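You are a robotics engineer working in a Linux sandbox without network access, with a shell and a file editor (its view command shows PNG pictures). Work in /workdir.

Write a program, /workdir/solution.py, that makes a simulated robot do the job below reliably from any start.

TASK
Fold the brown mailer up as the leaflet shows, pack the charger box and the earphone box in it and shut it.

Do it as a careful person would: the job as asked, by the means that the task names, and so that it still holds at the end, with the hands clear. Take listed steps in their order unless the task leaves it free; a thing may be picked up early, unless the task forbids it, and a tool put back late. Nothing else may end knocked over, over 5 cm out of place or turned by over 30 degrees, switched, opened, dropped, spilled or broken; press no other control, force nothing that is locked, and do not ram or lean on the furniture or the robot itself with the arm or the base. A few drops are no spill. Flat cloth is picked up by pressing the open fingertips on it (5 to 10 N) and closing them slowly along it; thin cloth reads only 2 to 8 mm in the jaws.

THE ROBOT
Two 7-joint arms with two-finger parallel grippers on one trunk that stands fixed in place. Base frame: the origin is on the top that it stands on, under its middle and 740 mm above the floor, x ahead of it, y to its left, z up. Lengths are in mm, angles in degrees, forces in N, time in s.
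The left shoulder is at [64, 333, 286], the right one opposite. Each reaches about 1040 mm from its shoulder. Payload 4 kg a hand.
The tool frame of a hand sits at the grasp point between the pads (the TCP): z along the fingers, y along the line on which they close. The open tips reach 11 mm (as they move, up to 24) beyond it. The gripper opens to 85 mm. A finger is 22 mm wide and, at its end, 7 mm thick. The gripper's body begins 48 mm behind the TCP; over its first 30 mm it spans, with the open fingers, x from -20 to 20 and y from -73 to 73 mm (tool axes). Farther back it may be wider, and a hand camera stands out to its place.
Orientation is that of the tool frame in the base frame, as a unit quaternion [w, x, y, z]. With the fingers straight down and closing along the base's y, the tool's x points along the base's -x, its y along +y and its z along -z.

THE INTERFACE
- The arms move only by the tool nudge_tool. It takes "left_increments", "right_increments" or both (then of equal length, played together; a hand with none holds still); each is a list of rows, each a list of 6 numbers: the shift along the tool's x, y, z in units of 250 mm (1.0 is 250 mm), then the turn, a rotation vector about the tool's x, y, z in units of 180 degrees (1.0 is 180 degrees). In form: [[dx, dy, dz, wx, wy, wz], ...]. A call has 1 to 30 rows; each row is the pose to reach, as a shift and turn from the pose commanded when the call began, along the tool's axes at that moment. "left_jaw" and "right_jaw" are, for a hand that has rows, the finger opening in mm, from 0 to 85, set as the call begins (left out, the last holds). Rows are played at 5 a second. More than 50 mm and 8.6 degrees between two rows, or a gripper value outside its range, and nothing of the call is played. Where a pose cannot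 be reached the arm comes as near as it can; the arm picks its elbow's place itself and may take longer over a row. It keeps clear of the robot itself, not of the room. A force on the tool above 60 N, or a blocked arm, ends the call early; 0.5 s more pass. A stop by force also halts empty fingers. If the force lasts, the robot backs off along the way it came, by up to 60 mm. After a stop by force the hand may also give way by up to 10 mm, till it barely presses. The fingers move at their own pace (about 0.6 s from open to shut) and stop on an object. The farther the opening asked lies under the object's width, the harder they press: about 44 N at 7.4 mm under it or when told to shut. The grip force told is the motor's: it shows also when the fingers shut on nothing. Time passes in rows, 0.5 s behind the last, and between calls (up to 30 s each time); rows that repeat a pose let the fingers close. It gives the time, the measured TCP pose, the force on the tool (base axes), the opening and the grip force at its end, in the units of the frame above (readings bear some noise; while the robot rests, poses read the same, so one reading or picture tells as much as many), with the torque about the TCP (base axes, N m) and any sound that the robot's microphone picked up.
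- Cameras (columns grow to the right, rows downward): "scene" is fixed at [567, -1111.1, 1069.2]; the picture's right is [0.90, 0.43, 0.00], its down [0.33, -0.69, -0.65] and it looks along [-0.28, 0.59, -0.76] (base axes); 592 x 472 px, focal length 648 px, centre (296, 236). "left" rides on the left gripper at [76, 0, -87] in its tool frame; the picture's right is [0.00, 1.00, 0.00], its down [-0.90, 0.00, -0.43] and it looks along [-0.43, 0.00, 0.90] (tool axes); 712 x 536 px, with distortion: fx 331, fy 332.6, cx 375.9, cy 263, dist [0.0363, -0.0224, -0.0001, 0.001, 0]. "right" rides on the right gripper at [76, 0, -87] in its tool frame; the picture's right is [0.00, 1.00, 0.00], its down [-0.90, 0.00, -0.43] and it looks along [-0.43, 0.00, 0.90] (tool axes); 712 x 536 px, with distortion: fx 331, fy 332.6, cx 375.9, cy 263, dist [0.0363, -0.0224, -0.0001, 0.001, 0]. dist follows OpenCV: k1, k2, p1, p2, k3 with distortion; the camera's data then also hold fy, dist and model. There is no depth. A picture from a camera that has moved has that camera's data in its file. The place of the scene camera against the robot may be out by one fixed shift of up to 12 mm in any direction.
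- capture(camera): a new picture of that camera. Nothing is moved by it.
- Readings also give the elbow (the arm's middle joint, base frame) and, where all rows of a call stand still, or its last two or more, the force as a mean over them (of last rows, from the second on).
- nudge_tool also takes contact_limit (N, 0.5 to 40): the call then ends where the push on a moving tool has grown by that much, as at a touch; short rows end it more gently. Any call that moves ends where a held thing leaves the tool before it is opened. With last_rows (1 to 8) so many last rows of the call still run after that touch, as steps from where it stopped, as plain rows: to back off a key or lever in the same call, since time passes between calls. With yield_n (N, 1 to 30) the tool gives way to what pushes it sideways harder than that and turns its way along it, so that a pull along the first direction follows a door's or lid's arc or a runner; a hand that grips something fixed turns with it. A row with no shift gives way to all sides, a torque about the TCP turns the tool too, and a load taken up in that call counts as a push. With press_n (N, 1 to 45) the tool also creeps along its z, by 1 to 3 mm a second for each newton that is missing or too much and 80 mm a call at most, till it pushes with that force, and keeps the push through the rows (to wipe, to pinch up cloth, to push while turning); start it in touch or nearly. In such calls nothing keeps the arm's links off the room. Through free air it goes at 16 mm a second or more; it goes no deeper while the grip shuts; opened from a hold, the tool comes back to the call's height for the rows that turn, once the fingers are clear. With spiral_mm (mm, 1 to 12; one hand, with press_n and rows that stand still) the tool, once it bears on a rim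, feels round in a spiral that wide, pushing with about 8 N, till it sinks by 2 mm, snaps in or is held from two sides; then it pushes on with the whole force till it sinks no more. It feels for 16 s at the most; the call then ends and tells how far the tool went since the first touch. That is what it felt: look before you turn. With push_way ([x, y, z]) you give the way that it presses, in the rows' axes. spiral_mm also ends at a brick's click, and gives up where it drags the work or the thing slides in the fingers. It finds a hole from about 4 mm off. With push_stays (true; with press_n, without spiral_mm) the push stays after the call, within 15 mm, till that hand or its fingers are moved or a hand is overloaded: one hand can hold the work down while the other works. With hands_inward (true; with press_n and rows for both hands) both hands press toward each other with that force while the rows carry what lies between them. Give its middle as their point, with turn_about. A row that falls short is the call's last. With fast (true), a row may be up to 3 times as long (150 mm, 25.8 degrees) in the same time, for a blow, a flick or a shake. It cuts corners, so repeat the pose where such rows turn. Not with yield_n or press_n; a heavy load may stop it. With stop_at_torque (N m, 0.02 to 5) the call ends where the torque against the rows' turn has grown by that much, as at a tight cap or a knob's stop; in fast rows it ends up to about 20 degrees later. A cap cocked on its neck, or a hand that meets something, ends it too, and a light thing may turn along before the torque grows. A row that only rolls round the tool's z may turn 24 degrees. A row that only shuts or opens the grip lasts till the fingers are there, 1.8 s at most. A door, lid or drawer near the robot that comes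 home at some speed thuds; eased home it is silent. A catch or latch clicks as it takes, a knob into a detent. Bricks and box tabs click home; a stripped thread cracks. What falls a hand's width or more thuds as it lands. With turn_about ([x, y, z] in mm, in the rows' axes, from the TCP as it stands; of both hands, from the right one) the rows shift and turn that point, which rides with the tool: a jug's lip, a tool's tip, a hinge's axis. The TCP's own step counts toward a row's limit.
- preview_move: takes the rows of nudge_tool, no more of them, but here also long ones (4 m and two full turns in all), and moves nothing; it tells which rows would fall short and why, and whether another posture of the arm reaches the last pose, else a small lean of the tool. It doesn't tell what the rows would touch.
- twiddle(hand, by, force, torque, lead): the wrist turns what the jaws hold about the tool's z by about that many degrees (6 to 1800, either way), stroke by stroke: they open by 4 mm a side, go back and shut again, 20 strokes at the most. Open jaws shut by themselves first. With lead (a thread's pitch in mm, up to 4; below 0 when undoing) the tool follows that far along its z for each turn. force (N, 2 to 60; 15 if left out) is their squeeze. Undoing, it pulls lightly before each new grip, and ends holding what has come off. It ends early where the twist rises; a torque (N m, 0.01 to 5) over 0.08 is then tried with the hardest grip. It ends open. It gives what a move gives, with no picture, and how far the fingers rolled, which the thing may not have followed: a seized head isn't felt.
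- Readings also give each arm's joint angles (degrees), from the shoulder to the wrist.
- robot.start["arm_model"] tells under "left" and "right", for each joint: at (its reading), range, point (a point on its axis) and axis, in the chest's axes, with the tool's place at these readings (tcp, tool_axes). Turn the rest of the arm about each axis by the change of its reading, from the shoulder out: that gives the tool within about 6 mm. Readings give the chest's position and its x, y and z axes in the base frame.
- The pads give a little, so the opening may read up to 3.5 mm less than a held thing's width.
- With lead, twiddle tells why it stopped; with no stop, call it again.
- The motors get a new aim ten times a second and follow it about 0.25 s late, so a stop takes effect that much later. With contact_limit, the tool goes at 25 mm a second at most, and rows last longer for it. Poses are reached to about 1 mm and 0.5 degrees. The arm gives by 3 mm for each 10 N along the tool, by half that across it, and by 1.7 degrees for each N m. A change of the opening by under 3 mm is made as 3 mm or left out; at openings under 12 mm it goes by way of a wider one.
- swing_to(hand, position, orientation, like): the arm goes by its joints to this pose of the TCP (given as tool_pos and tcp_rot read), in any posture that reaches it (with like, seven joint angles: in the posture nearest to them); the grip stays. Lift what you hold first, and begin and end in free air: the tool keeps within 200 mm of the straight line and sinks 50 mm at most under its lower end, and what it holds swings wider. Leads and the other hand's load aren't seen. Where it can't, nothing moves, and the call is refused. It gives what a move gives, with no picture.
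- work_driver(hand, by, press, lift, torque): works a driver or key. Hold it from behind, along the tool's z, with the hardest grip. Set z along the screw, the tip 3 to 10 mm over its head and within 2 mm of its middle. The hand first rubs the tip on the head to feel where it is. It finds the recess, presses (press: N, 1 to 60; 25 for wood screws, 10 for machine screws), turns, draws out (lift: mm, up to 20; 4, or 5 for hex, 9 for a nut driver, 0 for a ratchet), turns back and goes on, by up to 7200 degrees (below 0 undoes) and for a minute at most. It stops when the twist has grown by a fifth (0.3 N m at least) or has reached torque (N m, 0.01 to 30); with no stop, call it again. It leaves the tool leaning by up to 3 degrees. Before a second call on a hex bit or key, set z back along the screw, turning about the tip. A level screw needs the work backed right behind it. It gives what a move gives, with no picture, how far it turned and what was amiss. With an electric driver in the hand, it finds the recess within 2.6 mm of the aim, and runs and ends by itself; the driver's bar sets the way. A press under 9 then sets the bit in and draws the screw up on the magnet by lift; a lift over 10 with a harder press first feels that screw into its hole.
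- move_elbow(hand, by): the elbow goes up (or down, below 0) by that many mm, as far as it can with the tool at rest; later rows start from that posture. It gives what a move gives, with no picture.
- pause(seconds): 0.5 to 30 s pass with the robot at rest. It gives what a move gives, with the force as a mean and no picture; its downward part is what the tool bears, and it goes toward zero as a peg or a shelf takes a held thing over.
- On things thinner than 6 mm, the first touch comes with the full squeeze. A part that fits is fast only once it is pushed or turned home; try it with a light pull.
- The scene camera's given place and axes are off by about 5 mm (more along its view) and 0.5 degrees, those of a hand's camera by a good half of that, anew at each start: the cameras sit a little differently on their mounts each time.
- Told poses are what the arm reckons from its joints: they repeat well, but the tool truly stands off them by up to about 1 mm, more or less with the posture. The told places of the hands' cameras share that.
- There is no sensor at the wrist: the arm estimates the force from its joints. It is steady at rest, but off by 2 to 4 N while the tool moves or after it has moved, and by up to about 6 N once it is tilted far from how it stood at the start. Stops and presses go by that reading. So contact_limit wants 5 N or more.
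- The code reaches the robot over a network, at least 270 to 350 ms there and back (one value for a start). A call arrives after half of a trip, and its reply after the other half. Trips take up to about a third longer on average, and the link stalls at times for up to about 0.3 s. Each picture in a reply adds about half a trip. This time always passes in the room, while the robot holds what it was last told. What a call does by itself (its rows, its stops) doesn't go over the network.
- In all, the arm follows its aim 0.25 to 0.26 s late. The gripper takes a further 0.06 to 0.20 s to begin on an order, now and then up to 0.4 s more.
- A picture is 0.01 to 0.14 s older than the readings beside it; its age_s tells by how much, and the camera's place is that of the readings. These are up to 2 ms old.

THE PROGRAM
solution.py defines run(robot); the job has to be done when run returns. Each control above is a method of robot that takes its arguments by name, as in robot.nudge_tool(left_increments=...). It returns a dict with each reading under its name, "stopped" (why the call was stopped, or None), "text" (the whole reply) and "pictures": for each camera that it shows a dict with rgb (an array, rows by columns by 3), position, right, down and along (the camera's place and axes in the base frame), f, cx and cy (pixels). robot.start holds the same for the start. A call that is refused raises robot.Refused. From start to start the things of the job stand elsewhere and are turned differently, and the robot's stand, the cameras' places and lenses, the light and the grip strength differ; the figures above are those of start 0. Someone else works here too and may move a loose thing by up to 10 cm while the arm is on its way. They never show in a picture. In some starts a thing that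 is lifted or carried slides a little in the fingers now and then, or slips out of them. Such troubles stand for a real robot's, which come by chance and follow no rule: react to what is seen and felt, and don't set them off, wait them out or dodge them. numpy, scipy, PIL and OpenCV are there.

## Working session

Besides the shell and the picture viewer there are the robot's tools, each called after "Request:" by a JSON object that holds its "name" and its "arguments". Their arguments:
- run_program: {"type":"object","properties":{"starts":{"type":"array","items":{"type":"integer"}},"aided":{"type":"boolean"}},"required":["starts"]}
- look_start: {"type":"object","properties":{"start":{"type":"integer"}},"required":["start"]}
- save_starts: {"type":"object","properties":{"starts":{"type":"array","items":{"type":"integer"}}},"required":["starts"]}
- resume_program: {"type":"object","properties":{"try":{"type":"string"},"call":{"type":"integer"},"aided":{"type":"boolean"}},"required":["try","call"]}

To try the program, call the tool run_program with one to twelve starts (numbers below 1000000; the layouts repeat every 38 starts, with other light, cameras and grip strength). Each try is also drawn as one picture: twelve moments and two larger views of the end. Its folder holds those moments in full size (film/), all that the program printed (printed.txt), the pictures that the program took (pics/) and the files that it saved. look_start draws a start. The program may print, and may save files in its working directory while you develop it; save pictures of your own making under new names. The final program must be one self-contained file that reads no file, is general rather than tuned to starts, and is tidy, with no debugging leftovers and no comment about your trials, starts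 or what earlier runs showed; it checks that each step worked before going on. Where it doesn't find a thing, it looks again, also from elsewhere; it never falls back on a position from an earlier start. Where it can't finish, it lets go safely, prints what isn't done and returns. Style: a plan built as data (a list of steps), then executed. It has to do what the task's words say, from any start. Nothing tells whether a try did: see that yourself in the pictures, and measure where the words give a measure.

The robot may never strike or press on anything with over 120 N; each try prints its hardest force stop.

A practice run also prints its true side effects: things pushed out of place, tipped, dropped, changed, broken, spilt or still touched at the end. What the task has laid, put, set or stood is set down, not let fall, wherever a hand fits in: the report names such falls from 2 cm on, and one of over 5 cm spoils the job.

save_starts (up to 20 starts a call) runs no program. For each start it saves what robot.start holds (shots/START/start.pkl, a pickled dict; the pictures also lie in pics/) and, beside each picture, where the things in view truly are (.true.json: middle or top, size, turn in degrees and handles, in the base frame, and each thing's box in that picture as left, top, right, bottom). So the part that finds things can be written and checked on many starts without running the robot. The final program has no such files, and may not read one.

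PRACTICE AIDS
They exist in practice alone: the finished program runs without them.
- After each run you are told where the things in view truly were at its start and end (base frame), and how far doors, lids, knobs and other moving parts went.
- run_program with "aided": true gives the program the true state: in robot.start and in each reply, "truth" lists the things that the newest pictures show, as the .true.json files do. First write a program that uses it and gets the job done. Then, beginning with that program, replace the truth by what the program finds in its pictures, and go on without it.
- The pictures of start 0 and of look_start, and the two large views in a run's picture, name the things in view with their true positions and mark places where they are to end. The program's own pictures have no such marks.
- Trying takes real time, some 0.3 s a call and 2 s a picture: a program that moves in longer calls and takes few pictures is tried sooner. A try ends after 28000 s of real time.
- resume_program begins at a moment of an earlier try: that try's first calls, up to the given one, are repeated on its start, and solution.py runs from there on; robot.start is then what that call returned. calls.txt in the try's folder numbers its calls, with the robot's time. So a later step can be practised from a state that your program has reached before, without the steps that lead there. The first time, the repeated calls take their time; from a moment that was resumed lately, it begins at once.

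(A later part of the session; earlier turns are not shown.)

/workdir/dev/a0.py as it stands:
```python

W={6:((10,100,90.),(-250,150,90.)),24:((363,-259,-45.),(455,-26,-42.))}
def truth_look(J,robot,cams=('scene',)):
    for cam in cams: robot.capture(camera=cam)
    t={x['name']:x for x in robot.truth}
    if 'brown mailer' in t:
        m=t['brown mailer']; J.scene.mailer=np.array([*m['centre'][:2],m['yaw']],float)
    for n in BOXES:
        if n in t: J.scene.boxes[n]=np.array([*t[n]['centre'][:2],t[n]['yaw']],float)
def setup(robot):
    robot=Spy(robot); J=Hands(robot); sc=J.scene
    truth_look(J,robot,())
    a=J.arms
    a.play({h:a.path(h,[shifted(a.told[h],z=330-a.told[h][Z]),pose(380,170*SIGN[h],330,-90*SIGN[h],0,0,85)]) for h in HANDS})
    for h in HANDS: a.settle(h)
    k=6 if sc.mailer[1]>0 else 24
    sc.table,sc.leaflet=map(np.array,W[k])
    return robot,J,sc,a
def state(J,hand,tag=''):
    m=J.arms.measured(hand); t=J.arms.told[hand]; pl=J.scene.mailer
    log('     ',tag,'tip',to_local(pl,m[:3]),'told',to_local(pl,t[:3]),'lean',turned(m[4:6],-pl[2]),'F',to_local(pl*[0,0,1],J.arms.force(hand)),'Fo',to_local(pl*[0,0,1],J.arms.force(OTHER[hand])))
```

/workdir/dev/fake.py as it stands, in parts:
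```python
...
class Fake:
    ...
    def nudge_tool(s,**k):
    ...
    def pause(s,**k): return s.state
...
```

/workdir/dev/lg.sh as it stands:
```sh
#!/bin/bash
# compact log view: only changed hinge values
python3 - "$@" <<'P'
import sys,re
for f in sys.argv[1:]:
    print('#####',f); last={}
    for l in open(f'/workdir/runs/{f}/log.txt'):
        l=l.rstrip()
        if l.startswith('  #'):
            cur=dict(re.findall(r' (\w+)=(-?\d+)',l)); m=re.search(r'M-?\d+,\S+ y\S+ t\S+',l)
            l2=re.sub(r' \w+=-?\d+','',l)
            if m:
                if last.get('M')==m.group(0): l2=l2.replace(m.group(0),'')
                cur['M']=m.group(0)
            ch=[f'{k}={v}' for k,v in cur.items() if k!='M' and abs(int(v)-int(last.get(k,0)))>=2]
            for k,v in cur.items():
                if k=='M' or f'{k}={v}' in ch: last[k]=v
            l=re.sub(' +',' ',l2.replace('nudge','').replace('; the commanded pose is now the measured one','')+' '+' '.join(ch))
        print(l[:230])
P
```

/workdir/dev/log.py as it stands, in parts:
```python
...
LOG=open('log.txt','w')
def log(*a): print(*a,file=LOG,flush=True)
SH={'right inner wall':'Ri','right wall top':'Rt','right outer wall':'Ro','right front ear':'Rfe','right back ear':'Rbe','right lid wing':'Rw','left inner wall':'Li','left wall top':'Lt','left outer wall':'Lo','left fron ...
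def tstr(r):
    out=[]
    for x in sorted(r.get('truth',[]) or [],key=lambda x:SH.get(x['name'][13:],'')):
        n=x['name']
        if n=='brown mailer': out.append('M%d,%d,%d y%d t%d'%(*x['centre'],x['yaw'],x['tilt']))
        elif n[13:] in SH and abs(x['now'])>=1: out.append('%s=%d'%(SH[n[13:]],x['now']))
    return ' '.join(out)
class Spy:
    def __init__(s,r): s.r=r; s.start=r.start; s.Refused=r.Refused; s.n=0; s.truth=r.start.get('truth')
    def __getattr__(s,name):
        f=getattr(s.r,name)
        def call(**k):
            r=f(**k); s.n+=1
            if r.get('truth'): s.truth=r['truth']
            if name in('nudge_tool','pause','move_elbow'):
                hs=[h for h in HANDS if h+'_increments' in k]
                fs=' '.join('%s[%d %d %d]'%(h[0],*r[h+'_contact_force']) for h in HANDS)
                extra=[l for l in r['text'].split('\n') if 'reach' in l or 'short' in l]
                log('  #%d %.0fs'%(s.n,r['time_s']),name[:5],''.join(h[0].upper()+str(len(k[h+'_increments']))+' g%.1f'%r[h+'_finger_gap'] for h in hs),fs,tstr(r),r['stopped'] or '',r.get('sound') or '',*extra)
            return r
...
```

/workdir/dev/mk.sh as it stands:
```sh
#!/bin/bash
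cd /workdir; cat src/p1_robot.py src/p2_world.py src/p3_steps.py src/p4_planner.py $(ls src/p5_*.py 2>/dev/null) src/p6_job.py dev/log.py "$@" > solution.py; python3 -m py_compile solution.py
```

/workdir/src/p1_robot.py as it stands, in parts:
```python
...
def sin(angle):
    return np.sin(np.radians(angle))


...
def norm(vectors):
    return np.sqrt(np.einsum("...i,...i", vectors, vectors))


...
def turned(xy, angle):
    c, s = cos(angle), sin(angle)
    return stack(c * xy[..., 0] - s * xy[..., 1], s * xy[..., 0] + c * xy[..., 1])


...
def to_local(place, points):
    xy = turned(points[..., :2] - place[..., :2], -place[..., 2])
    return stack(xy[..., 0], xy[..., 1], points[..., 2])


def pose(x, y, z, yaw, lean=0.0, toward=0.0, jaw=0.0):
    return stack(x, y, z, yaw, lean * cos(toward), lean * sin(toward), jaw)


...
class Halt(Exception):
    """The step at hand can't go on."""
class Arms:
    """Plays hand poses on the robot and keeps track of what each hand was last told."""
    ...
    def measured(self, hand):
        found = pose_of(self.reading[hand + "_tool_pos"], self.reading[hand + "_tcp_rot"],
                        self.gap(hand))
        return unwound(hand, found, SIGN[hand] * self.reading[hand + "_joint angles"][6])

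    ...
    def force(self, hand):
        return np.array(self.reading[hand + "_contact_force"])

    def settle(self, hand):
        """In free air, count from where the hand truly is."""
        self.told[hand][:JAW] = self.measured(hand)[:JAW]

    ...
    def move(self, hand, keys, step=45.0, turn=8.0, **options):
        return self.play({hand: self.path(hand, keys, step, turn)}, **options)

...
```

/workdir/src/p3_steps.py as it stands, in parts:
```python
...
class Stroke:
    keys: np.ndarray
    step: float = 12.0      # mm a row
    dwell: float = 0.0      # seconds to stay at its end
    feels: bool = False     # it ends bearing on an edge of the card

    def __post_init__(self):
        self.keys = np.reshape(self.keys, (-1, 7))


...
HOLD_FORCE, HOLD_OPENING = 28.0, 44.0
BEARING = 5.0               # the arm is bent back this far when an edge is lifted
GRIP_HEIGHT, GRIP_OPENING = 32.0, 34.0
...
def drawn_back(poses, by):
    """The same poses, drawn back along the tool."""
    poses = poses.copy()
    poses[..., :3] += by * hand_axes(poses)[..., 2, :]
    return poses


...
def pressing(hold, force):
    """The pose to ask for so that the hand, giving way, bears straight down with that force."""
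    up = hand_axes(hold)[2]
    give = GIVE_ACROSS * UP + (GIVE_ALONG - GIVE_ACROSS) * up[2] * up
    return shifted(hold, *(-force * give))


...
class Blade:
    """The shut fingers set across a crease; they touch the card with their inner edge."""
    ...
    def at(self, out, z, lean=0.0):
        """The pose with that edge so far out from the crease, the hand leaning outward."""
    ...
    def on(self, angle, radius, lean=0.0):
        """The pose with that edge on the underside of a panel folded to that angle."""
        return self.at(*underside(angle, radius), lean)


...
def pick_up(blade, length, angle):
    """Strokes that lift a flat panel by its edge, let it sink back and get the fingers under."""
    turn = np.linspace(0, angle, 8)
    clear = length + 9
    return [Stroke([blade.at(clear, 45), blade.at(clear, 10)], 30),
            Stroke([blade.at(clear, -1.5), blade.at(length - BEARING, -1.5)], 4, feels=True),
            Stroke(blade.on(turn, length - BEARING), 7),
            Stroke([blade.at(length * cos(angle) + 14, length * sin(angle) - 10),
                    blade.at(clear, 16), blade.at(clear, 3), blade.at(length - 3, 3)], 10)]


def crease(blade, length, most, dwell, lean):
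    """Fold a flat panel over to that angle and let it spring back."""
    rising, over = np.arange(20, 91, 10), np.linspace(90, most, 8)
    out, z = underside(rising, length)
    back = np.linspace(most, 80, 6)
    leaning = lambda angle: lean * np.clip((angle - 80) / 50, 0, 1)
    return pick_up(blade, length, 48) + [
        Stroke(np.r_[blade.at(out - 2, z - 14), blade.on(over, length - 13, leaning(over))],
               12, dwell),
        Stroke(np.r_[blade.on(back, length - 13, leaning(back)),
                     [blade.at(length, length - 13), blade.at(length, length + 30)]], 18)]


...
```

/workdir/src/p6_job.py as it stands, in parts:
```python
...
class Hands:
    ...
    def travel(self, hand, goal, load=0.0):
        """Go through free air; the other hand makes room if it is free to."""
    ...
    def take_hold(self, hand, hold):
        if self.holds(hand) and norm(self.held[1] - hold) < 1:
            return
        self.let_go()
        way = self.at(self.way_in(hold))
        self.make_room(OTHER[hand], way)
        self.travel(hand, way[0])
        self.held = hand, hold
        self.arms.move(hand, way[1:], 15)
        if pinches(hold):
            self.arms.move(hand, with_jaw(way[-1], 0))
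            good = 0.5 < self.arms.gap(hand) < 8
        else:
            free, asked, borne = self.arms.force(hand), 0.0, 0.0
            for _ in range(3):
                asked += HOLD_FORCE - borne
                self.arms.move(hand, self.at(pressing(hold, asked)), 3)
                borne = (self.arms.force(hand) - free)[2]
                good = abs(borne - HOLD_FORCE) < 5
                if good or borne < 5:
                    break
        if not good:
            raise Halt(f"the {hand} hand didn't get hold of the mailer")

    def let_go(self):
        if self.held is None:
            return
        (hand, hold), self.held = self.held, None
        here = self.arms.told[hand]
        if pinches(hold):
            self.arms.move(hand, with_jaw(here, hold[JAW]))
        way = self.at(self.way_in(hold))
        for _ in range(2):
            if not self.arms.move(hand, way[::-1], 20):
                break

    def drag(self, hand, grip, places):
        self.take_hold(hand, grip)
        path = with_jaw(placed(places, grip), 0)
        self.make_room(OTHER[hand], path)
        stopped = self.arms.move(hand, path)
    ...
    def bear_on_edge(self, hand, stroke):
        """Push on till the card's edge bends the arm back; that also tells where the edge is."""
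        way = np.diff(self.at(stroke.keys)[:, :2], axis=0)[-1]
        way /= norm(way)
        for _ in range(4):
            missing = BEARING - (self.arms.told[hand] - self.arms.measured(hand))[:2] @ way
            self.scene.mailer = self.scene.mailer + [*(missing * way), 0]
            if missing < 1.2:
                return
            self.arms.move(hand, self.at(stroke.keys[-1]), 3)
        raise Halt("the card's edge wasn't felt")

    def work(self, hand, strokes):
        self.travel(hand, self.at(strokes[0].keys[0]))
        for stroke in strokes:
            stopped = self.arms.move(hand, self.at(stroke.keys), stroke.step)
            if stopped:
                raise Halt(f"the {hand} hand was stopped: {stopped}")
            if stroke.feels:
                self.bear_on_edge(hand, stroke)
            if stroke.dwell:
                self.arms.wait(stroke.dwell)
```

Request:
{"name": "run_program", "arguments": {"starts": [6,24], "aided": true}}

```text
start 6: the program ran to its end; ended at 92 s after 25 calls; force stops 0; side effects: none; picture: runs/016_start6/film.png
truly, at the start (base frame, mm): brown mailer middle [224.0, 64.0, 2.0], turned 57.0 degrees; charger box middle [18.0, -229.0, 10.0], turned 14.0 degrees; brown mailer inside top [221.0, 67.0, 3.0], turned 57.0 degrees; earphone box middle [182.0, 334.0, 9.0], turned 122.0 degrees; brown mailer right inner wall middle [332.0, 231.0, 2.0], turned to 0.0 degrees (shut 90.0, open 0.0); brown mailer right wall top middle [314.0, 203.0, 2.0], turned to 0.0 degrees (shut 90.0, open 0.0); brown mailer right outer wall middle [295.0, 173.0, 2.0], turned to -0.0 degrees (shut 90.0, open 0.0); brown mailer front wall middle [297.0, 17.0, 2.0], turned to 0.0 degrees (shut 90.0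, open 0.0); brown mailer right front ear middle [362.0, 118.0, 2.0], turned to -0.0 degrees (shut 90.0, open 0.0); brown mailer right back ear middle [216.0, 212.0, 2.0], turned to 0.0 degrees (shut 90.0, open 0.0); brown mailer left front ear middle [231.0, -83.0, 2.0], turned to -0.0 degrees (shut 90.0, open 0.0); brown mailer left outer wall middle [153.0, -45.0, 2.0], turned to -0.0 degrees (shut 90.0, open 0.0); brown mailer right lid wing middle [137.0, 252.0, 2.0], turned to 0.0 degrees (shut 90.0, open 0.0); brown mailer left wall top middle [134.0, -74.0, 2.0], turned to 0.0 degrees (shut 90.0, open 0.0); brown mailer back wall middle [150.0, 112.0, 2.0], turned to -0.0 degrees (shut 90.0, open 0.0); brown mailer left inner wall middle [115.0, -103.0, 2.0], turned to 0.0 degrees (shut 90.0, open 0.0)
truly, at the end (base frame, mm): brown mailer middle [223.0, 66.0, 2.0], turned 58.0 degrees; charger box middle [18.0, -229.0, 10.0], turned 14.0 degrees; brown mailer inside top [220.0, 68.0, 3.0], turned 58.0 degrees; earphone box middle [182.0, 334.0, 9.0], turned 122.0 degrees; brown mailer front wall middle [297.0, 19.0, 2.0], turned to 0.3 degrees (shut 90.0, open 0.0); brown mailer right front ear middle [361.0, 121.0, 2.0], turned to -0.0 degrees (shut 90.0, open 0.0); brown mailer right outer wall middle [293.0, 176.0, 2.0], turned to 0.2 degrees (shut 90.0, open 0.0); brown mailer left front ear middle [232.0, -82.0, 2.0], turned to 0.0 degrees (shut 90.0, open 0.0); brown mailer back wall middle [149.0, 113.0, 2.0], turned to 0.0 degrees (shut 90.0, open 0.0); brown mailer left outer wall middle [154.0, -44.0, 2.0], turned to 0.1 degrees (shut 90.0, open 0.0); brown mailer right wall top middle [312.0, 205.0, 2.0], turned to -0.0 degrees (shut 90.0,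 open 0.0); brown mailer left wall top middle [135.0, -73.0, 2.0], turned to -0.0 degrees (shut 90.0, open 0.0); brown mailer left back ear middle [86.0, 11.0, 2.0], turned to 0.1 degrees (shut 90.0, open 0.0); brown mailer right inner wall middle [330.0, 234.0, 2.0], turned to -0.0 degrees (shut 90.0, open 0.0); brown mailer left inner wall middle [116.0, -102.0, 2.0], turned to -0.0 degrees (shut 90.0, open 0.0); brown mailer lid middle [76.0, 160.0, 2.0], turned to -0.1 degrees (shut 90.0, open 0.0)
truly, parts that move: brown mailer right inner wall turns from 90 (shut) to 0 (open) degrees: 0 at the start, 0 to 0 on the way, -0 at the end; brown mailer right wall top turns from 90 (shut) to 0 (open) degrees: 0 at the start, 0 to 0 on the way, -0 at the end; brown mailer right outer wall turns from 90 (shut) to 0 (open) degrees: -0 at the start, -0 to 0.2 on the way, 0.2 at the end; brown mailer front wall turns from 90 (shut) to 0 (open) degrees: 0 at the start, 0 to 0.4 on the way, 0.3 at the end; brown mailer right front ear turns from 90 (shut) to 0 (open) degrees: -0 at the start, -0 to -0 on the way, -0 at the end; brown mailer right back ear turns from 90 (shut) to 0 (open) degrees: 0 at the start, 0 to 0 on the way, 0 at the end; brown mailer left front ear turns from 90 (shut) to 0 (open) degrees: -0 at the start, -0 to -0 on the way, 0 at the end; brown mailer left outer wall turns from 90 (shut) to 0 (open) degrees: -0 at the start, -0 to 0.1 on the way, 0.1 at the end
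HALT flap the right hand didn't get hold of the mailer

start 24: the program ran to its end; ended at 48 s after 9 calls; force stops 0; side effects: ml box lid is still touched; picture: runs/016_start24/film.png
truly, at the start (base frame, mm): brown mailer middle [256.0, -310.0, 2.0], turned -117.0 degrees; charger box middle [102.0, 70.0, 10.0], turned -137.0 degrees; brown mailer inside top [260.0, -311.0, 3.0], turned -117.0 degrees; earphone box middle [551.0, -562.0, 9.0], turned 72.0 degrees; mailer leaflet middle [455.0, -26.0, 133.0], turned -42.0 degrees; brown mailer right lid wing middle [362.0, -487.0, 2.0], turned to 0.0 degrees (shut 90.0, open 0.0); brown mailer tuck flap middle [485.0, -426.0, 2.0], turned to -0.0 degrees (shut 90.0, open 0.0); brown mailer right back ear middle [279.0, -456.0, 2.0], turned to 0.0 degrees (shut 90.0, open 0.0); brown mailer lid middle [412.0, -389.0, 2.0], turned to -0.0 degrees (shut 90.0, open 0.0); brown mailer left inner wall middle [346.0, -132.0, 2.0], turned to 0.0 degrees (shut 90.0, open 0.0); brown mailer back wall middle [335.0, -350.0, 2.0], turned to -0.0 degrees (shut 90.0, open 0.0); brown mailer left wall top middle [331.0, -163.0, 2.0], turned to 0.0 degrees (shut 90.0, open 0.0); brown mailer right inner wall middle [166.0, -487.0, 2.0], turned to 0.0 degrees (shut 90.0, open 0.0); brown mailer right wall top middle [181.0, -457.0, 2.0], turned to 0.0 degrees (shut 90.0, open 0.0); brown mailer left back ear middle [388.0, -242.0, 2.0], turned to 0.0 degrees (shut 90.0, open 0.0); brown mailer right outer wall middle [197.0, -426.0, 2.0], turned to -0.0 degrees (shut 90.0, open 0.0)
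truly, at the end (base frame, mm): brown mailer middle [258.0, -311.0, 2.0], turned -117.0 degrees; charger box middle [102.0, 70.0, 10.0], turned -137.0 degrees; brown mailer inside top [261.0, -312.0, 3.0], turned -117.0 degrees; earphone box middle [551.0, -562.0, 9.0], turned 72.0 degrees; brown mailer lid middle [413.0, -390.0, 2.0], turned to 0.1 degrees (shut 90.0, open 0.0); brown mailer left lid wing middle [463.0, -292.0, 2.0], turned to 0.3 degrees (shut 90.0, open 0.0); brown mailer back wall middle [336.0, -351.0, 2.0], turned to -0.1 degrees (shut 90.0, open 0.0); brown mailer left back ear middle [389.0, -243.0, 2.0], turned to 0.2 degrees (shut 90.0, open 0.0); brown mailer tuck flap middle [487.0, -427.0, 2.0], turned to 0.0 degrees (shut 90.0, open 0.0); brown mailer right lid wing middle [363.0, -488.0, 2.0], turned to 0.1 degrees (shut 90.0, open 0.0); brown mailer left outer wall middle [317.0, -195.0, 2.0], turned to 0.0 degrees (shut 90.0, open 0.0); brown mailer right back ear middle [280.0, -457.0, 2.0], turned to 0.1 degrees (shut 90.0, open 0.0); brown mailer left wall top middle [333.0, -164.0, 2.0], turned to -0.0 degrees (shut 90.0, open 0.0); brown mailer left inner wall middle [348.0, -133.0, 2.0], turned to -0.0 degrees (shut 90.0, open 0.0); brown mailer right outer wall middle [198.0, -426.0, 2.0], turned to -0.0 degrees (shut 90.0, open 0.0); brown mailer front wall middle [179.0, -271.0, 2.0], turned to 0.0 degrees (shut 90.0, open 0.0)
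truly, parts that move: brown mailer right lid wing turns from 90 (shut) to 0 (open) degrees: 0 at the start, 0 to 0.1 on the way, 0.1 at the end; brown mailer tuck flap turns from 90 (shut) to 0 (open) degrees: -0 at the start, -0 to -0 on the way, 0 at the end; brown mailer right back ear turns from 90 (shut) to 0 (open) degrees: 0 at the start, 0 to 0.1 on the way, 0.1 at the end; brown mailer lid turns from 90 (shut) to 0 (open) degrees: -0 at the start, -0 to 0.1 on the way, 0.1 at the end; brown mailer left inner wall turns from 90 (shut) to 0 (open) degrees: 0 at the start, 0 to 0 on the way, -0 at the end; brown mailer back wall turns from 90 (shut) to 0 (open) degrees: -0 at the start, -0.1 to -0 on the way, -0.1 at the end; brown mailer left wall top turns from 90 (shut) to 0 (open) degrees: 0 at the start, 0 to 0 on the way, -0 at the end; brown mailer right inner wall turns from 90 (shut) to 0 (open) degrees: 0 at the start, 0 to 0 on the way, 0 at the end
HALT flap the left hand didn't get hold of the mailer
```

```bash
cd /workdir; dev/lg.sh 016_start6 016_start24
```

```text
##### 016_start6
 #1 4s L18 g85.1R18 g85.1 l[0 1 -2] r[-1 0 0] M224,64,2 y57 t0 
 #2 9s L18 g85.1R18 g85.1 l[0 0 0] r[-1 0 0] 
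 #3 14s L21 g85.1R21 g85.1 l[0 2 -1] r[-1 0 0] 
== front wall
 room 31.907984192494947 left hold [-40.   25.    1.2  90.    0.   16.   44. ] way [  45.  -139.    -1.5  -90.     0.     0.     0. ]
 #4 47s R9 g44.4 l[0 2 -1] r[0 -1 0] 
 #5 49s R5 g44.4 l[0 2 -1] r[0 -1 2] 
 #6 52s R6 g44.9 l[0 2 -1] r[0 -6 25] 
 #7 53s R1 g46.4 l[0 2 -1] r[1 -5 27] M224,65,2 y57 t0 
 work
 #10 57s L8 g0.0 l[0 3 0] r[0 -5 27] 
 #11 58s L3 g0.0 l[0 2 -2] r[0 -5 27] 
 #12 60s L7 g0.0 l[5 -1 2] r[0 -5 27] 
 #13 63s L8 g0.0 l[0 1 -1] r[0 -4 27] M223,66,2 y58 t0 
 #14 66s L9 g0.0 l[2 1 -1] r[0 -4 27] M223,66,2 y57 t0 
 #15 70s L16 g0.0 l[-1 2 0] r[0 -4 27] M223,66,2 y58 t0 
 #16 73s pause l[-1 2 0] r[0 -4 27] 
 #17 77s L12 g0.0 l[0 0 -1] r[0 -4 26] 
== flap
 drag right [  0.  -56.5  32.    0.   26.    0.   34. ] [240. 200. -30.]
 #20 80s R5 g44.0 l[0 0 -1] r[0 0 0] stopped in row 3 (right hand): the held thing left the tool 
 #21 82s R6 g44.0 l[0 0 -1] r[0 -1 0] 
 #22 84s L11 g0.0 l[-1 0 -1] r[0 -1 0] 
 #23 88s R14 g34.1 l[-1 0 0] r[0 0 0] 
 #24 90s R5 g34.1 l[-1 0 0] r[0 0 1] 
 #25 92s R1 g0.0 l[-1 0 0] r[0 0 0] 
HALT the right hand didn't get hold of the mailer
##### 016_start24
 #1 4s L19 g85.1R19 g85.1 l[0 0 -3] r[0 0 -1] M256,-310,2 y-117 t0 
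 #2 9s L17 g85.1R17 g85.1 l[0 0 -3] r[0 -1 0] 
== flap
 room 6.694819508556975 right hold [-35. 152.   3. 210. -26. -15.  44.] way [ 35.  304.9  -1.5  90.    0.    0.    0. ]
 #3 32s R4 g85.1 l[0 0 -3] r[0 0 -1] 
 #4 37s L19 g44.8 l[0 0 0] r[0 0 -1] 
 #5 40s L11 g44.8 l[-1 -1 0] r[0 0 -1] 
 #6 42s L5 g44.8 l[0 0 0] r[0 0 -1] 
 #7 45s L7 g44.8 l[-2 0 14] r[0 0 -1] M258,-311,2 y-117 t0 
 #8 46s L3 g45.1 l[-2 0 19] r[0 0 -1] 
 #9 48s L2 g45.6 l[-3 -2 21] r[0 0 -1] 
HALT the left hand didn't get hold of the mailer
```

```bash
cd /workdir; cat > dev/a2.py <<'E'
def run(robot):
    robot,J,sc,a=setup(robot)
    J.take_hold('right',pose(-30,25,8*sin(16)-1,90,16,90,44)); truth_look(J,robot)
    hand='left'; L=62.5
    J.travel(hand,J.at(Blade((40,-56.5),-90,True,0).at(L+9,45)))
    for u,pre,z0,angles in ((45,5,-1.5,(0,7,14)),(40,5,-1.5,(0,7,14)),(40,5,-1.5,(0,2,4,6,9,12,15)),(40,5,0,(0,7,14)),(45,5,0,(3,)),(45,5,-1.5,(0,1,2,3,5,7,10,14,18,22,26,30,35,40,45))):
        b=Blade((u,-56.5),-90,True,0)
        log('--',u,pre,z0,angles)
        a.move(hand,J.at(np.array([b.at(L+9,20),b.at(L+9,z0)])),6); state(J,hand,'down')
        a.move(hand,J.at(b.at(L-pre,z0)),4); state(J,hand,'push')
        a.move(hand,J.at(b.on(np.array(angles),L-pre)),7.5); state(J,hand,angles[-1])
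        a.move(hand,J.at(b.at(L+12,20)),8)
        truth_look(J,robot)
E
dev/mk.sh dev/a0.py dev/a2.py
```

```text
(no output)
```

Request:
{"name": "run_program", "arguments": {"starts": [6], "aided": true}}

```text
start 6: the program ran to its end; ended at 71 s after 38 calls; force stops 0; side effects: ml box is still touched; picture: runs/017_start6/film.png
truly, at the start (base frame, mm): brown mailer middle [224.0, 64.0, 2.0], turned 57.0 degrees; charger box middle [18.0, -229.0, 10.0], turned 14.0 degrees; brown mailer inside top [221.0, 67.0, 3.0], turned 57.0 degrees; earphone box middle [182.0, 334.0, 9.0], turned 122.0 degrees; brown mailer right inner wall middle [332.0, 231.0, 2.0], turned to 0.0 degrees (shut 90.0, open 0.0); brown mailer right wall top middle [314.0, 203.0, 2.0], turned to 0.0 degrees (shut 90.0, open 0.0); brown mailer right outer wall middle [295.0, 173.0, 2.0], turned to -0.0 degrees (shut 90.0, open 0.0); brown mailer front wall middle [297.0, 17.0, 2.0], turned to 0.0 degrees (shut 90.0, open 0.0); brown mailer right front ear middle [362.0, 118.0, 2.0], turned to -0.0 degrees (shut 90.0, open 0.0); brown mailer right back ear middle [216.0, 212.0, 2.0], turned to 0.0 degrees (shut 90.0, open 0.0); brown mailer left front ear middle [231.0, -83.0, 2.0], turned to -0.0 degrees (shut 90.0, open 0.0); brown mailer left outer wall middle [153.0, -45.0, 2.0], turned to -0.0 degrees (shut 90.0, open 0.0); brown mailer right lid wing middle [137.0, 252.0, 2.0], turned to 0.0 degrees (shut 90.0, open 0.0); brown mailer left wall top middle [134.0, -74.0, 2.0], turned to 0.0 degrees (shut 90.0, open 0.0); brown mailer back wall middle [150.0, 112.0, 2.0], turned to -0.0 degrees (shut 90.0, open 0.0); brown mailer left inner wall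 middle [115.0, -103.0, 2.0], turned to 0.0 degrees (shut 90.0, open 0.0)
truly, at the end (base frame, mm): brown mailer middle [221.0, 71.0, 2.0], turned 60.0 degrees; charger box middle [18.0, -229.0, 10.0], turned 14.0 degrees; brown mailer inside top [217.0, 73.0, 3.0], turned 60.0 degrees; brown mailer back wall middle [145.0, 115.0, 2.0], turned to 0.1 degrees (shut 90.0, open 0.0); brown mailer front wall middle [295.0, 27.0, 11.0], turned to 17.5 degrees (shut 90.0, open 0.0); brown mailer right front ear middle [355.0, 131.0, 11.0], turned to 0.0 degrees (shut 90.0, open 0.0); brown mailer left back ear middle [85.0, 11.0, 2.0], turned to 0.1 degrees (shut 90.0, open 0.0); brown mailer left outer wall middle [155.0, -41.0, 2.0], turned to 0.6 degrees (shut 90.0, open 0.0); brown mailer left wall top middle [137.0, -71.0, 2.0], turned to -0.0 degrees (shut 90.0, open 0.0); brown mailer lid middle [70.0, 159.0, 2.0], turned to -0.0 degrees (shut 90.0, open 0.0); brown mailer left front ear middle [234.0, -76.0, 11.0], turned to 0.0 degrees (shut 90.0, open 0.0); brown mailer right back ear middle [206.0, 218.0, 2.0], turned to 0.0 degrees (shut 90.0, open 0.0); brown mailer left lid wing middle [14.0, 64.0, 2.0], turned to 0.0 degrees (shut 90.0, open 0.0); brown mailer right outer wall middle [286.0, 183.0, 2.0], turned to 0.2 degrees (shut 90.0, open 0.0); brown mailer left inner wall middle [120.0, -101.0, 3.0], turned to -0.0 degrees (shut 90.0, open 0.0); brown mailer right wall top middle [304.0, 213.0, 2.0], turned to -0.0 degrees (shut 90.0, open 0.0)
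truly, parts that move: brown mailer right inner wall turns from 90 (shut) to 0 (open) degrees: 0 at the start, 0 to 0 on the way, 0 at the end; brown mailer right wall top turns from 90 (shut) to 0 (open) degrees: 0 at the start, 0 to 0 on the way, -0 at the end; brown mailer right outer wall turns from 90 (shut) to 0 (open) degrees: -0 at the start, -0 to 0.2 on the way, 0.2 at the end; brown mailer front wall turns from 90 (shut) to 0 (open) degrees: 0 at the start, 0 to 42.9 on the way, 17.5 at the end; brown mailer right front ear turns from 90 (shut) to 0 (open) degrees: -0 at the start, -0 to -0 on the way, 0 at the end; brown mailer right back ear turns from 90 (shut) to 0 (open) degrees: 0 at the start, 0 to 0 on the way, 0 at the end; brown mailer left front ear turns from 90 (shut) to 0 (open) degrees: -0 at the start, -0 to -0 on the way, 0 at the end; brown mailer left outer wall turns from 90 (shut) to 0 (open) degrees: -0 at the start, -0 to 0.6 on the way, 0.6 at the end
```

```bash
cd /workdir; cat runs/017_start6/log.txt | sed -e 's/nudge.*r\[[^]]*\]//' | awk '/^  #/{printf "%s",$0; next}{print}' | sed -e 's/  */ /g' | cut -c1-220
```

```text
 #1 4s M224,64,2 y57 t0 #2 9s M224,64,2 y57 t0 #3 14s M224,64,2 y57 t0 #4 18s M224,64,2 y57 t0 #5 20s M224,64,2 y57 t0 #6 23s M224,65,2 y57 t0 #8 26s M224,65,2 y57 t0 -- 45 5 -1.5 (0, 7, 14)
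 #9 28s M224,65,2 y57 t0 down tip [ 44.8 -138.7 0.3] told [ 45. -139. -1.5] lean [0.4 0.1] F [1.8 0.3 3.4] Fo [-4.7 -2.2 26.6]
 #10 30s M224,66,2 y57 t0 push tip [ 45.3 -129.3 0.7] told [ 45. -125. -1.5] lean [0.4 0.6] F [ 3.1 -7. 0.1] Fo [-4.2 -1.8 26.2]
 #11 31s M223,66,2 y58 t0 14 tip [ 45.3 -123.2 14.2] told [ 45. -123.7 14. ] lean [0.3 0.1] F [ 1.6 -0.5 0.1] Fo [-4.3 -1.3 26.3]
 #12 33s M223,66,2 y58 t0 -- 40 5 -1.5 (0, 7, 14)
 #14 35s M223,66,2 y58 t0 down tip [ 39.7 -138.3 0.3] told [ 40. -139. -1.5] lean [ 0.3 -0. ] F [0.4 1.9 4.9] Fo [-4.4 -1.2 26.2]
 #15 37s M223,67,2 y58 t0 push tip [ 39.8 -130.4 0.4] told [ 40. -125. -1.5] lean [0.4 0.7] F [ 1. -8.7 -0.4] Fo [-4.4 -1. 26.2]
 #16 38s M223,68,2 y58 t0 F=11 14 tip [ 41. -127.6 14. ] told [ 40. -123.7 14. ] lean [0.3 0.7] F [ 2.4 -8. -2.6] Fo [-4.6 -0.2 26.1]
 #17 40s M223,68,2 y58 t0 -- 40 5 -1.5 (0, 2, 4, 6, 9, 12, 15)
 #19 42s M223,68,2 y58 t0 down tip [ 39.7 -138.6 0.2] told [ 40. -139. -1.5] lean [ 0.3 -0. ] F [0.7 3.3 2.5] Fo [-4.4 -0.1 26. ]
 #20 44s M222,68,2 y58 t0 push tip [ 39.8 -130. 0.6] told [ 40. -125. -1.5] lean [0.4 0.7] F [ 2.4 -7.1 -0.3] Fo [-4.4 -0. 25.9]
 #21 46s M222,69,2 y59 t0 F=11 15 tip [ 40.7 -127.1 15.2] told [ 40. -123.4 14.9] lean [0.3 0.6] F [ 2.7 -5.5 -3.7] Fo [-4.4 0.9 26.3]
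 #22 47s M222,69,2 y59 t0 -- 40 5 0 (0, 7, 14)
 #24 49s M222,69,2 y59 t0 down tip [ 39.6 -138.1 0.4] told [ 40. -139. 0.] lean [ 0.3 -0. ] F [2.1 0.1 0.4] Fo [-4.3 1.1 25.6]
 #25 51s M222,69,2 y59 t0 F=1 push tip [ 40.2 -130.3 1.7] told [ 40. -125. 0.] lean [0.3 0.9] F [ 3.3 -8.5 -1.6] Fo [-4.3 1.3 25.6]
 #26 52s M221,69,2 y59 t0 F=11 14 tip [ 40.6 -128.3 14.6] told [ 40. -123.7 14. ] lean [0.3 0.9] F [ 3.7 -7. -3.8] Fo [-4.4 2.3 25.8]
 #27 54s M221,69,2 y59 t0 -- 45 5 0 (3,)
 #29 56s M221,69,2 y59 t0 down tip [ 44.8 -138.8 0.7] told [ 45. -139. 0.] lean [0.4 0.1] F [1.9 1.5 1.1] Fo [-4.4 2.4 25.6]
 #30 58s M221,70,2 y59 t0 F=1 push tip [ 45. -130.4 1.8] told [ 45. -125. 0.] lean [0.3 0.9] F [ 4. -6.6 -0.7] Fo [-4.3 2.4 25.6]
 #31 59s M221,70,2 y59 t0 F=3 3 tip [ 45.3 -129.9 4.6] told [ 45. -125. 3.] lean [0.3 0.9] F [ 2.8 -5.9 -2.2] Fo [-4.2 2.7 25.5]
 #32 60s M221,70,2 y59 t0 -- 45 5 -1.5 (0, 1, 2, 3, 5, 7, 10, 14, 18, 22, 26, 30, 35, 40, 45)
 #34 63s M221,70,2 y59 t0 down tip [ 45.2 -138.2 0.3] told [ 45. -139. -1.5] lean [0.3 0.1] F [1.5 3.2 3.6] Fo [-4.2 2.7 25.3]
 #35 64s M221,70,2 y59 t0 push tip [ 44.6 -130.5 0.5] told [ 45. -125. -1.5] lean [0.4 0.8] F [ 3.1 -5.4 -0.6] Fo [-4.3 2.8 25.4]
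 #36 68s M221,71,2 y60 t0 F=42 45 tip [ 46. -113. 42.8] told [ 45. -109.2 41.1] lean [0.3 0.8] F [ 3.7 -6.9 -0.3] Fo [-4.4 3.2 25.2]
 #37 70s M221,71,2 y60 t0 F=17 
```

```bash
cd /workdir
python3 - <<'E'
p='/workdir/src/p3_steps.py'; s=open(p).read()
s=s.replace('''    turn = np.linspace(0, angle, 8)
    clear''','''    turn = np.r_[0, 1, 2, 3, 5, 7, np.arange(10, angle + 1, 4.0)]
    clear''')
s=s.replace("Stroke(blade.on(turn, length - BEARING), 7),","Stroke(blade.on(turn, length - BEARING), 7, carries=True),")
s=s.replace('''    feels: bool = False     # it ends bearing on an edge of the card
''','''    feels: bool = False     # it ends bearing on an edge of the card
    carries: bool = False   # that edge has to stay on the fingers
''')
s=s.replace("BEARING = 5.0 ","BEARING = 6.0 ")
s=s.replace("pick_up(blade, length, 48)","pick_up(blade, length, 50)")
open(p,'w').write(s)
p='/workdir/src/p6_job.py'; s=open(p).read()
s=s.replace('''            for _ in range(3):
                asked += HOLD_FORCE - borne
                self.arms.move(hand, self.at(pressing(hold, asked)), 3)
                borne = (self.arms.force(hand) - free)[2]
                good = abs(borne - HOLD_FORCE) < 5
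                if good or borne < 5:
                    break
''','''            for _ in range(2):
                asked += HOLD_FORCE - borne
                self.arms.move(hand, self.at(pressing(hold, asked)), 3)
                borne = (self.arms.force(hand) - free)[2]
                if not 5 < borne < HOLD_FORCE - 5:
                    break
            good = borne > HOLD_FORCE / 2
''')
s=s.replace('''            if stroke.dwell:
''','''            if stroke.carries and norm(self.arms.lag(hand)) < 1.5:
                self.arms.move(hand, drawn_back(self.arms.told[hand], 40))
                raise Halt("the card's edge slipped off the fingers")
            if stroke.dwell:
''')
s=s.replace("(self.arms.told[hand] - self.arms.measured(hand))[:2] @ way","self.arms.lag(hand)[:2] @ way")
open(p,'w').write(s)
p='/workdir/src/p1_robot.py'; s=open(p).read()
s=s.replace('''    def settle(self''','''    def lag(self, hand):
        """How far the fingertips are kept from where they were told to be."""
        return (self.told[hand] - self.measured(hand))[:3]

    def settle(self''')
open(p,'w').write(s)
p='/workdir/dev/log.py'; s=open(p).read()
s=s.replace("def log(*a): print(*a,file=LOG,flush=True)","""PEND=[]
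def log(*a):
    if PEND: print(PEND.pop(),file=LOG)
    print(*a,file=LOG,flush=True)
_play=Arms.play
def _logged(self,paths,**k):
    r=_play(self,paths,**k)
    if PEND:
        for h in paths:
            if norm(self.lag(h))>1.4: PEND[0]+=' lag%s'%np.round(self.lag(h),1)
        print(PEND.pop(),file=LOG,flush=True)
    return r
Arms.play=_logged""")
s=s.replace("""                log('  #%d %.0fs'%(s.n,r['time_s']),name[:5],""","""                if PEND: print(PEND.pop(),file=LOG,flush=True)
                PEND.append(' '.join(map(str,('  #%d %.0fs'%(s.n,r['time_s']),name[:5],""").replace("r.get('sound') or '',*extra)","r.get('sound') or '',*extra))))")
open(p,'w').write(s)
E
dev/mk.sh dev/a0.py dev/a1.py
```

```text
(no output)
```

Request:
{"name": "run_program", "arguments": {"starts": [6,24], "aided": true}}

```text
start 6: the program ran to its end; ended at 67 s after 13 calls; force stops 0; side effects: ml box is still touched; picture: runs/018_start6/film.png
truly, at the start (base frame, mm): brown mailer middle [224.0, 64.0, 2.0], turned 57.0 degrees; charger box middle [18.0, -229.0, 10.0], turned 14.0 degrees; brown mailer inside top [221.0, 67.0, 3.0], turned 57.0 degrees; earphone box middle [182.0, 334.0, 9.0], turned 122.0 degrees; brown mailer right inner wall middle [332.0, 231.0, 2.0], turned to 0.0 degrees (shut 90.0, open 0.0); brown mailer right wall top middle [314.0, 203.0, 2.0], turned to 0.0 degrees (shut 90.0, open 0.0); brown mailer right outer wall middle [295.0, 173.0, 2.0], turned to -0.0 degrees (shut 90.0, open 0.0); brown mailer front wall middle [297.0, 17.0, 2.0], turned to 0.0 degrees (shut 90.0, open 0.0); brown mailer right front ear middle [362.0, 118.0, 2.0], turned to -0.0 degrees (shut 90.0, open 0.0); brown mailer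 right back ear middle [216.0, 212.0, 2.0], turned to 0.0 degrees (shut 90.0, open 0.0); brown mailer left front ear middle [231.0, -83.0, 2.0], turned to -0.0 degrees (shut 90.0, open 0.0); brown mailer left outer wall middle [153.0, -45.0, 2.0], turned to -0.0 degrees (shut 90.0, open 0.0); brown mailer right lid wing middle [137.0, 252.0, 2.0], turned to 0.0 degrees (shut 90.0, open 0.0); brown mailer left wall top middle [134.0, -74.0, 2.0], turned to 0.0 degrees (shut 90.0, open 0.0); brown mailer back wall middle [150.0, 112.0, 2.0], turned to -0.0 degrees (shut 90.0, open 0.0); brown mailer left inner wall middle [115.0, -103.0, 2.0], turned to 0.0 degrees (shut 90.0, open 0.0)
truly, at the end (base frame, mm): brown mailer middle [223.0, 67.0, 2.0], turned 58.0 degrees; charger box middle [18.0, -229.0, 10.0], turned 14.0 degrees; brown mailer inside top [220.0, 69.0, 3.0], turned 58.0 degrees; brown mailer back wall middle [149.0, 114.0, 2.0], turned to 0.1 degrees (shut 90.0, open 0.0); brown mailer left back ear middle [86.0, 12.0, 2.0], turned to 0.1 degrees (shut 90.0, open 0.0); brown mailer left outer wall middle [154.0, -43.0, 2.0], turned to 0.1 degrees (shut 90.0, open 0.0); brown mailer front wall middle [297.0, 20.0, 2.0], turned to -0.0 degrees (shut 90.0, open 0.0); brown mailer left wall top middle [135.0, -73.0, 2.0], turned to -0.0 degrees (shut 90.0, open 0.0); brown mailer right front ear middle [360.0, 122.0, 2.0], turned to -0.0 degrees (shut 90.0, open 0.0); brown mailer lid middle [76.0, 160.0, 2.0], turned to -0.1 degrees (shut 90.0, open 0.0); brown mailer left front ear middle [232.0, -81.0, 2.0], turned to 0.0 degrees (shut 90.0, open 0.0); brown mailer left lid wing middle [16.0, 67.0, 2.0], turned to 0.0 degrees (shut 90.0, open 0.0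); brown mailer left inner wall middle [117.0, -102.0, 2.0], turned to -0.0 degrees (shut 90.0, open 0.0); brown mailer right back ear middle [214.0, 214.0, 2.0], turned to 0.0 degrees (shut 90.0, open 0.0); brown mailer right outer wall middle [293.0, 177.0, 2.0], turned to 0.1 degrees (shut 90.0, open 0.0); brown mailer right wall top middle [311.0, 206.0, 2.0], turned to -0.0 degrees (shut 90.0, open 0.0)
truly, parts that move: brown mailer right inner wall turns from 90 (shut) to 0 (open) degrees: 0 at the start, 0 to 0 on the way, 0 at the end; brown mailer right wall top turns from 90 (shut) to 0 (open) degrees: 0 at the start, 0 to 0 on the way, -0 at the end; brown mailer right outer wall turns from 90 (shut) to 0 (open) degrees: -0 at the start, -0 to 0.1 on the way, 0.1 at the end; brown mailer front wall turns from 90 (shut) to 0 (open) degrees: 0 at the start, 0 to 0.4 on the way, -0 at the end; brown mailer right front ear turns from 90 (shut) to 0 (open) degrees: -0 at the start, -0 to -0 on the way, -0 at the end; brown mailer right back ear turns from 90 (shut) to 0 (open) degrees: 0 at the start, 0 to 0 on the way, 0 at the end; brown mailer left front ear turns from 90 (shut) to 0 (open) degrees: -0 at the start, -0 to -0 on the way, 0 at the end; brown mailer left outer wall turns from 90 (shut) to 0 (open) degrees: -0 at the start, -0 to 0.1 on the way, 0.1 at the end
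HALT front wall the card's edge slipped off the fingers

start 24: the program ran to its end; ended at 58 s after 15 calls; force stops 0; side effects: ml box lid is still touched; picture: runs/018_start24/film.png
truly, at the start (base frame, mm): brown mailer middle [256.0, -310.0, 2.0], turned -117.0 degrees; charger box middle [102.0, 70.0, 10.0], turned -137.0 degrees; brown mailer inside top [260.0, -311.0, 3.0], turned -117.0 degrees; earphone box middle [551.0, -562.0, 9.0], turned 72.0 degrees; mailer leaflet middle [455.0, -26.0, 133.0], turned -42.0 degrees; brown mailer right lid wing middle [362.0, -487.0, 2.0], turned to 0.0 degrees (shut 90.0, open 0.0); brown mailer tuck flap middle [485.0, -426.0, 2.0], turned to -0.0 degrees (shut 90.0, open 0.0); brown mailer right back ear middle [279.0, -456.0, 2.0], turned to 0.0 degrees (shut 90.0, open 0.0); brown mailer lid middle [412.0, -389.0, 2.0], turned to -0.0 degrees (shut 90.0, open 0.0); brown mailer left inner wall middle [346.0, -132.0, 2.0], turned to 0.0 degrees (shut 90.0, open 0.0); brown mailer back wall middle [335.0, -350.0, 2.0], turned to -0.0 degrees (shut 90.0, open 0.0); brown mailer left wall top middle [331.0, -163.0, 2.0], turned to 0.0 degrees (shut 90.0, open 0.0); brown mailer right inner wall middle [166.0, -487.0, 2.0], turned to 0.0 degrees (shut 90.0, open 0.0); brown mailer right wall top middle [181.0, -457.0, 2.0], turned to 0.0 degrees (shut 90.0, open 0.0); brown mailer left back ear middle [388.0, -242.0, 2.0], turned to 0.0 degrees (shut 90.0, open 0.0); brown mailer right outer wall middle [197.0, -426.0, 2.0], turned to -0.0 degrees (shut 90.0, open 0.0)
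truly, at the end (base frame, mm): brown mailer middle [256.0, -308.0, 2.0], turned -118.0 degrees; charger box middle [102.0, 70.0, 10.0], turned -137.0 degrees; brown mailer inside top [260.0, -310.0, 3.0], turned -118.0 degrees; earphone box middle [551.0, -562.0, 9.0], turned 72.0 degrees; brown mailer lid middle [411.0, -389.0, 2.0], turned to 0.1 degrees (shut 90.0, open 0.0); brown mailer left lid wing middle [462.0, -291.0, 2.0], turned to 0.3 degrees (shut 90.0, open 0.0); brown mailer back wall middle [334.0, -349.0, 2.0], turned to -0.1 degrees (shut 90.0, open 0.0); brown mailer left back ear middle [388.0, -242.0, 2.0], turned to 0.2 degrees (shut 90.0, open 0.0); brown mailer tuck flap middle [484.0, -427.0, 2.0], turned to 0.0 degrees (shut 90.0, open 0.0); brown mailer right lid wing middle [360.0, -487.0, 2.0], turned to 0.1 degrees (shut 90.0, open 0.0); brown mailer left outer wall middle [316.0, -193.0, 2.0], turned to 0.0 degrees (shut 90.0, open 0.0); brown mailer right back ear middle [277.0, -455.0, 2.0], turned to 0.0 degrees (shut 90.0, open 0.0); brown mailer left wall top middle [332.0, -162.0, 2.0], turned to -0.0 degrees (shut 90.0, open 0.0); brown mailer left inner wall middle [348.0, -132.0, 2.0], turned to -0.0 degrees (shut 90.0, open 0.0); brown mailer right outer wall middle [196.0, -424.0, 2.0], turned to -0.0 degrees (shut 90.0, open 0.0); brown mailer front wall middle [178.0, -268.0, 2.0], turned to -0.0 degrees (shut 90.0, open 0.0)
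truly, parts that move: brown mailer right lid wing turns from 90 (shut) to 0 (open) degrees: 0 at the start, 0 to 0.1 on the way, 0.1 at the end; brown mailer tuck flap turns from 90 (shut) to 0 (open) degrees: -0 at the start, -0 to -0 on the way, 0 at the end; brown mailer right back ear turns from 90 (shut) to 0 (open) degrees: 0 at the start, 0 to 0 on the way, 0 at the end; brown mailer lid turns from 90 (shut) to 0 (open) degrees: -0 at the start, -0 to 0.1 on the way, 0.1 at the end; brown mailer left inner wall turns from 90 (shut) to 0 (open) degrees: 0 at the start, 0 to 0 on the way, -0 at the end; brown mailer back wall turns from 90 (shut) to 0 (open) degrees: -0 at the start, -0.1 to -0 on the way, -0.1 at the end; brown mailer left wall top turns from 90 (shut) to 0 (open) degrees: 0 at the start, 0 to 0 on the way, -0 at the end; brown mailer right inner wall turns from 90 (shut) to 0 (open) degrees: 0 at the start, 0 to 0 on the way, 0 at the end
HALT flap the card's edge slipped off the fingers
```

```bash
cd /workdir; dev/lg.sh $(ls runs | tail -2)
```

```text
##### 018_start24
 #1 4s L19 g85.1R19 g85.1 l[0 0 -2] r[0 0 -1] M256,-310,2 y-117 t0 
 #2 9s L17 g85.1R17 g85.1 l[0 0 -2] r[0 -1 0] 
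== flap
 room 6.694819508556975 right hold [-35. 152.   3. 210. -26. -15.  44.] way [ 35.  304.9  -1.5  90.    0.    0.    0. ]
 #3 30s R4 g85.1 l[0 0 -2] r[0 0 0] lag[0.6 1.3 0.9] 
 #4 35s L19 g44.8 l[0 1 0] r[0 0 0] 
 #5 38s L11 g44.8 l[0 -1 0] r[0 0 0] lag[-2.3 0.5 -1.1] 
 #6 40s L5 g44.8 l[0 0 0] r[0 0 0] 
 #7 43s L7 g44.8 l[-2 3 17] r[0 0 0] lag[ -0.3 2.5 -14.6] 
 #8 44s L2 g45.1 l[-3 2 21] r[0 0 0] lag[ -0.5 4.8 -18.9] 
 work
 #11 49s R14 g0.0 l[-3 2 21] r[0 0 -1] 
 #12 50s R3 g0.0 l[-3 2 21] r[-1 -2 0] 
 #13 53s R7 g0.0 l[-3 2 20] r[6 -5 0] lag[-5.3 3.3 -1.7] 
 #14 57s R17 g0.0 l[-3 1 20] r[0 0 -1] M256,-308,2 y-118 t0 
 #15 58s R1 g0.0 l[-3 1 20] r[0 0 -1] 
HALT the card's edge slipped off the fingers
##### 018_start6
 #1 4s L18 g85.1R18 g85.1 l[0 1 -2] r[-1 0 0] M224,64,2 y57 t0 
 #2 9s L18 g85.1R18 g85.1 l[-1 0 -1] r[-1 0 0] 
 #3 14s L21 g85.1R21 g85.1 l[0 2 -1] r[-1 0 0] 
== front wall
 room 31.907984192494947 left hold [-40.   25.    1.2  90.    0.   16.   44. ] way [  45.  -139.    -1.5  -90.     0.     0.     0. ]
 #4 48s R9 g44.4 l[0 2 -1] r[0 -1 0] 
 #5 50s R5 g44.4 l[0 2 -1] r[0 0 1] 
 #6 53s R6 g46.0 l[0 2 0] r[1 -5 26] M224,65,2 y57 t0 lag[ 0.1 -0.6 -10.7] 
 work
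 #9 57s L8 g0.0 l[1 2 0] r[0 -4 25] 
 #10 59s L3 g0.0 l[0 2 -1] r[0 -4 25] lag[-0.8 0.8 -1.1] 
 #11 61s L7 g0.0 l[6 -1 0] r[0 -4 25] M224,66,2 y57 t0 lag[-4.9 2.6 -2.6] 
 #12 66s L17 g0.0 l[0 3 0] r[-1 -3 24] M223,67,2 y58 t0 
 #13 67s L1 g0.0 l[0 1 -1] r[-1 -3 24] lag[-0.8 0.2 -1.3] 
HALT the card's edge slipped off the fingers
```

```bash
cd /workdir; cat > dev/a3.py <<'E'
def run(robot):
    a=Arms(robot); pl=np.array([224,65,57.])
    r=robot.capture(camera='scene')
    def show(r):
        a.reading=r; m=a.measured('left')
        F=[x['now'] for x in r['truth'] if x['name'].endswith('front wall')]
        print(to_local(pl,m[:3]),'yaw %.1f'%(m[3]-57),turned(m[4:6],-57),to_local(pl*[0,0,1],a.force('left')),r['left_torque'],F,tstr(r))
    show(robot.pause(seconds=.5))
    for k in range(14):
        show(robot.nudge_tool(left_increments=[[0,0,-.5/250,0,0,0]]))
E
dev/mk.sh dev/a3.py
```

```text
(no output)
```

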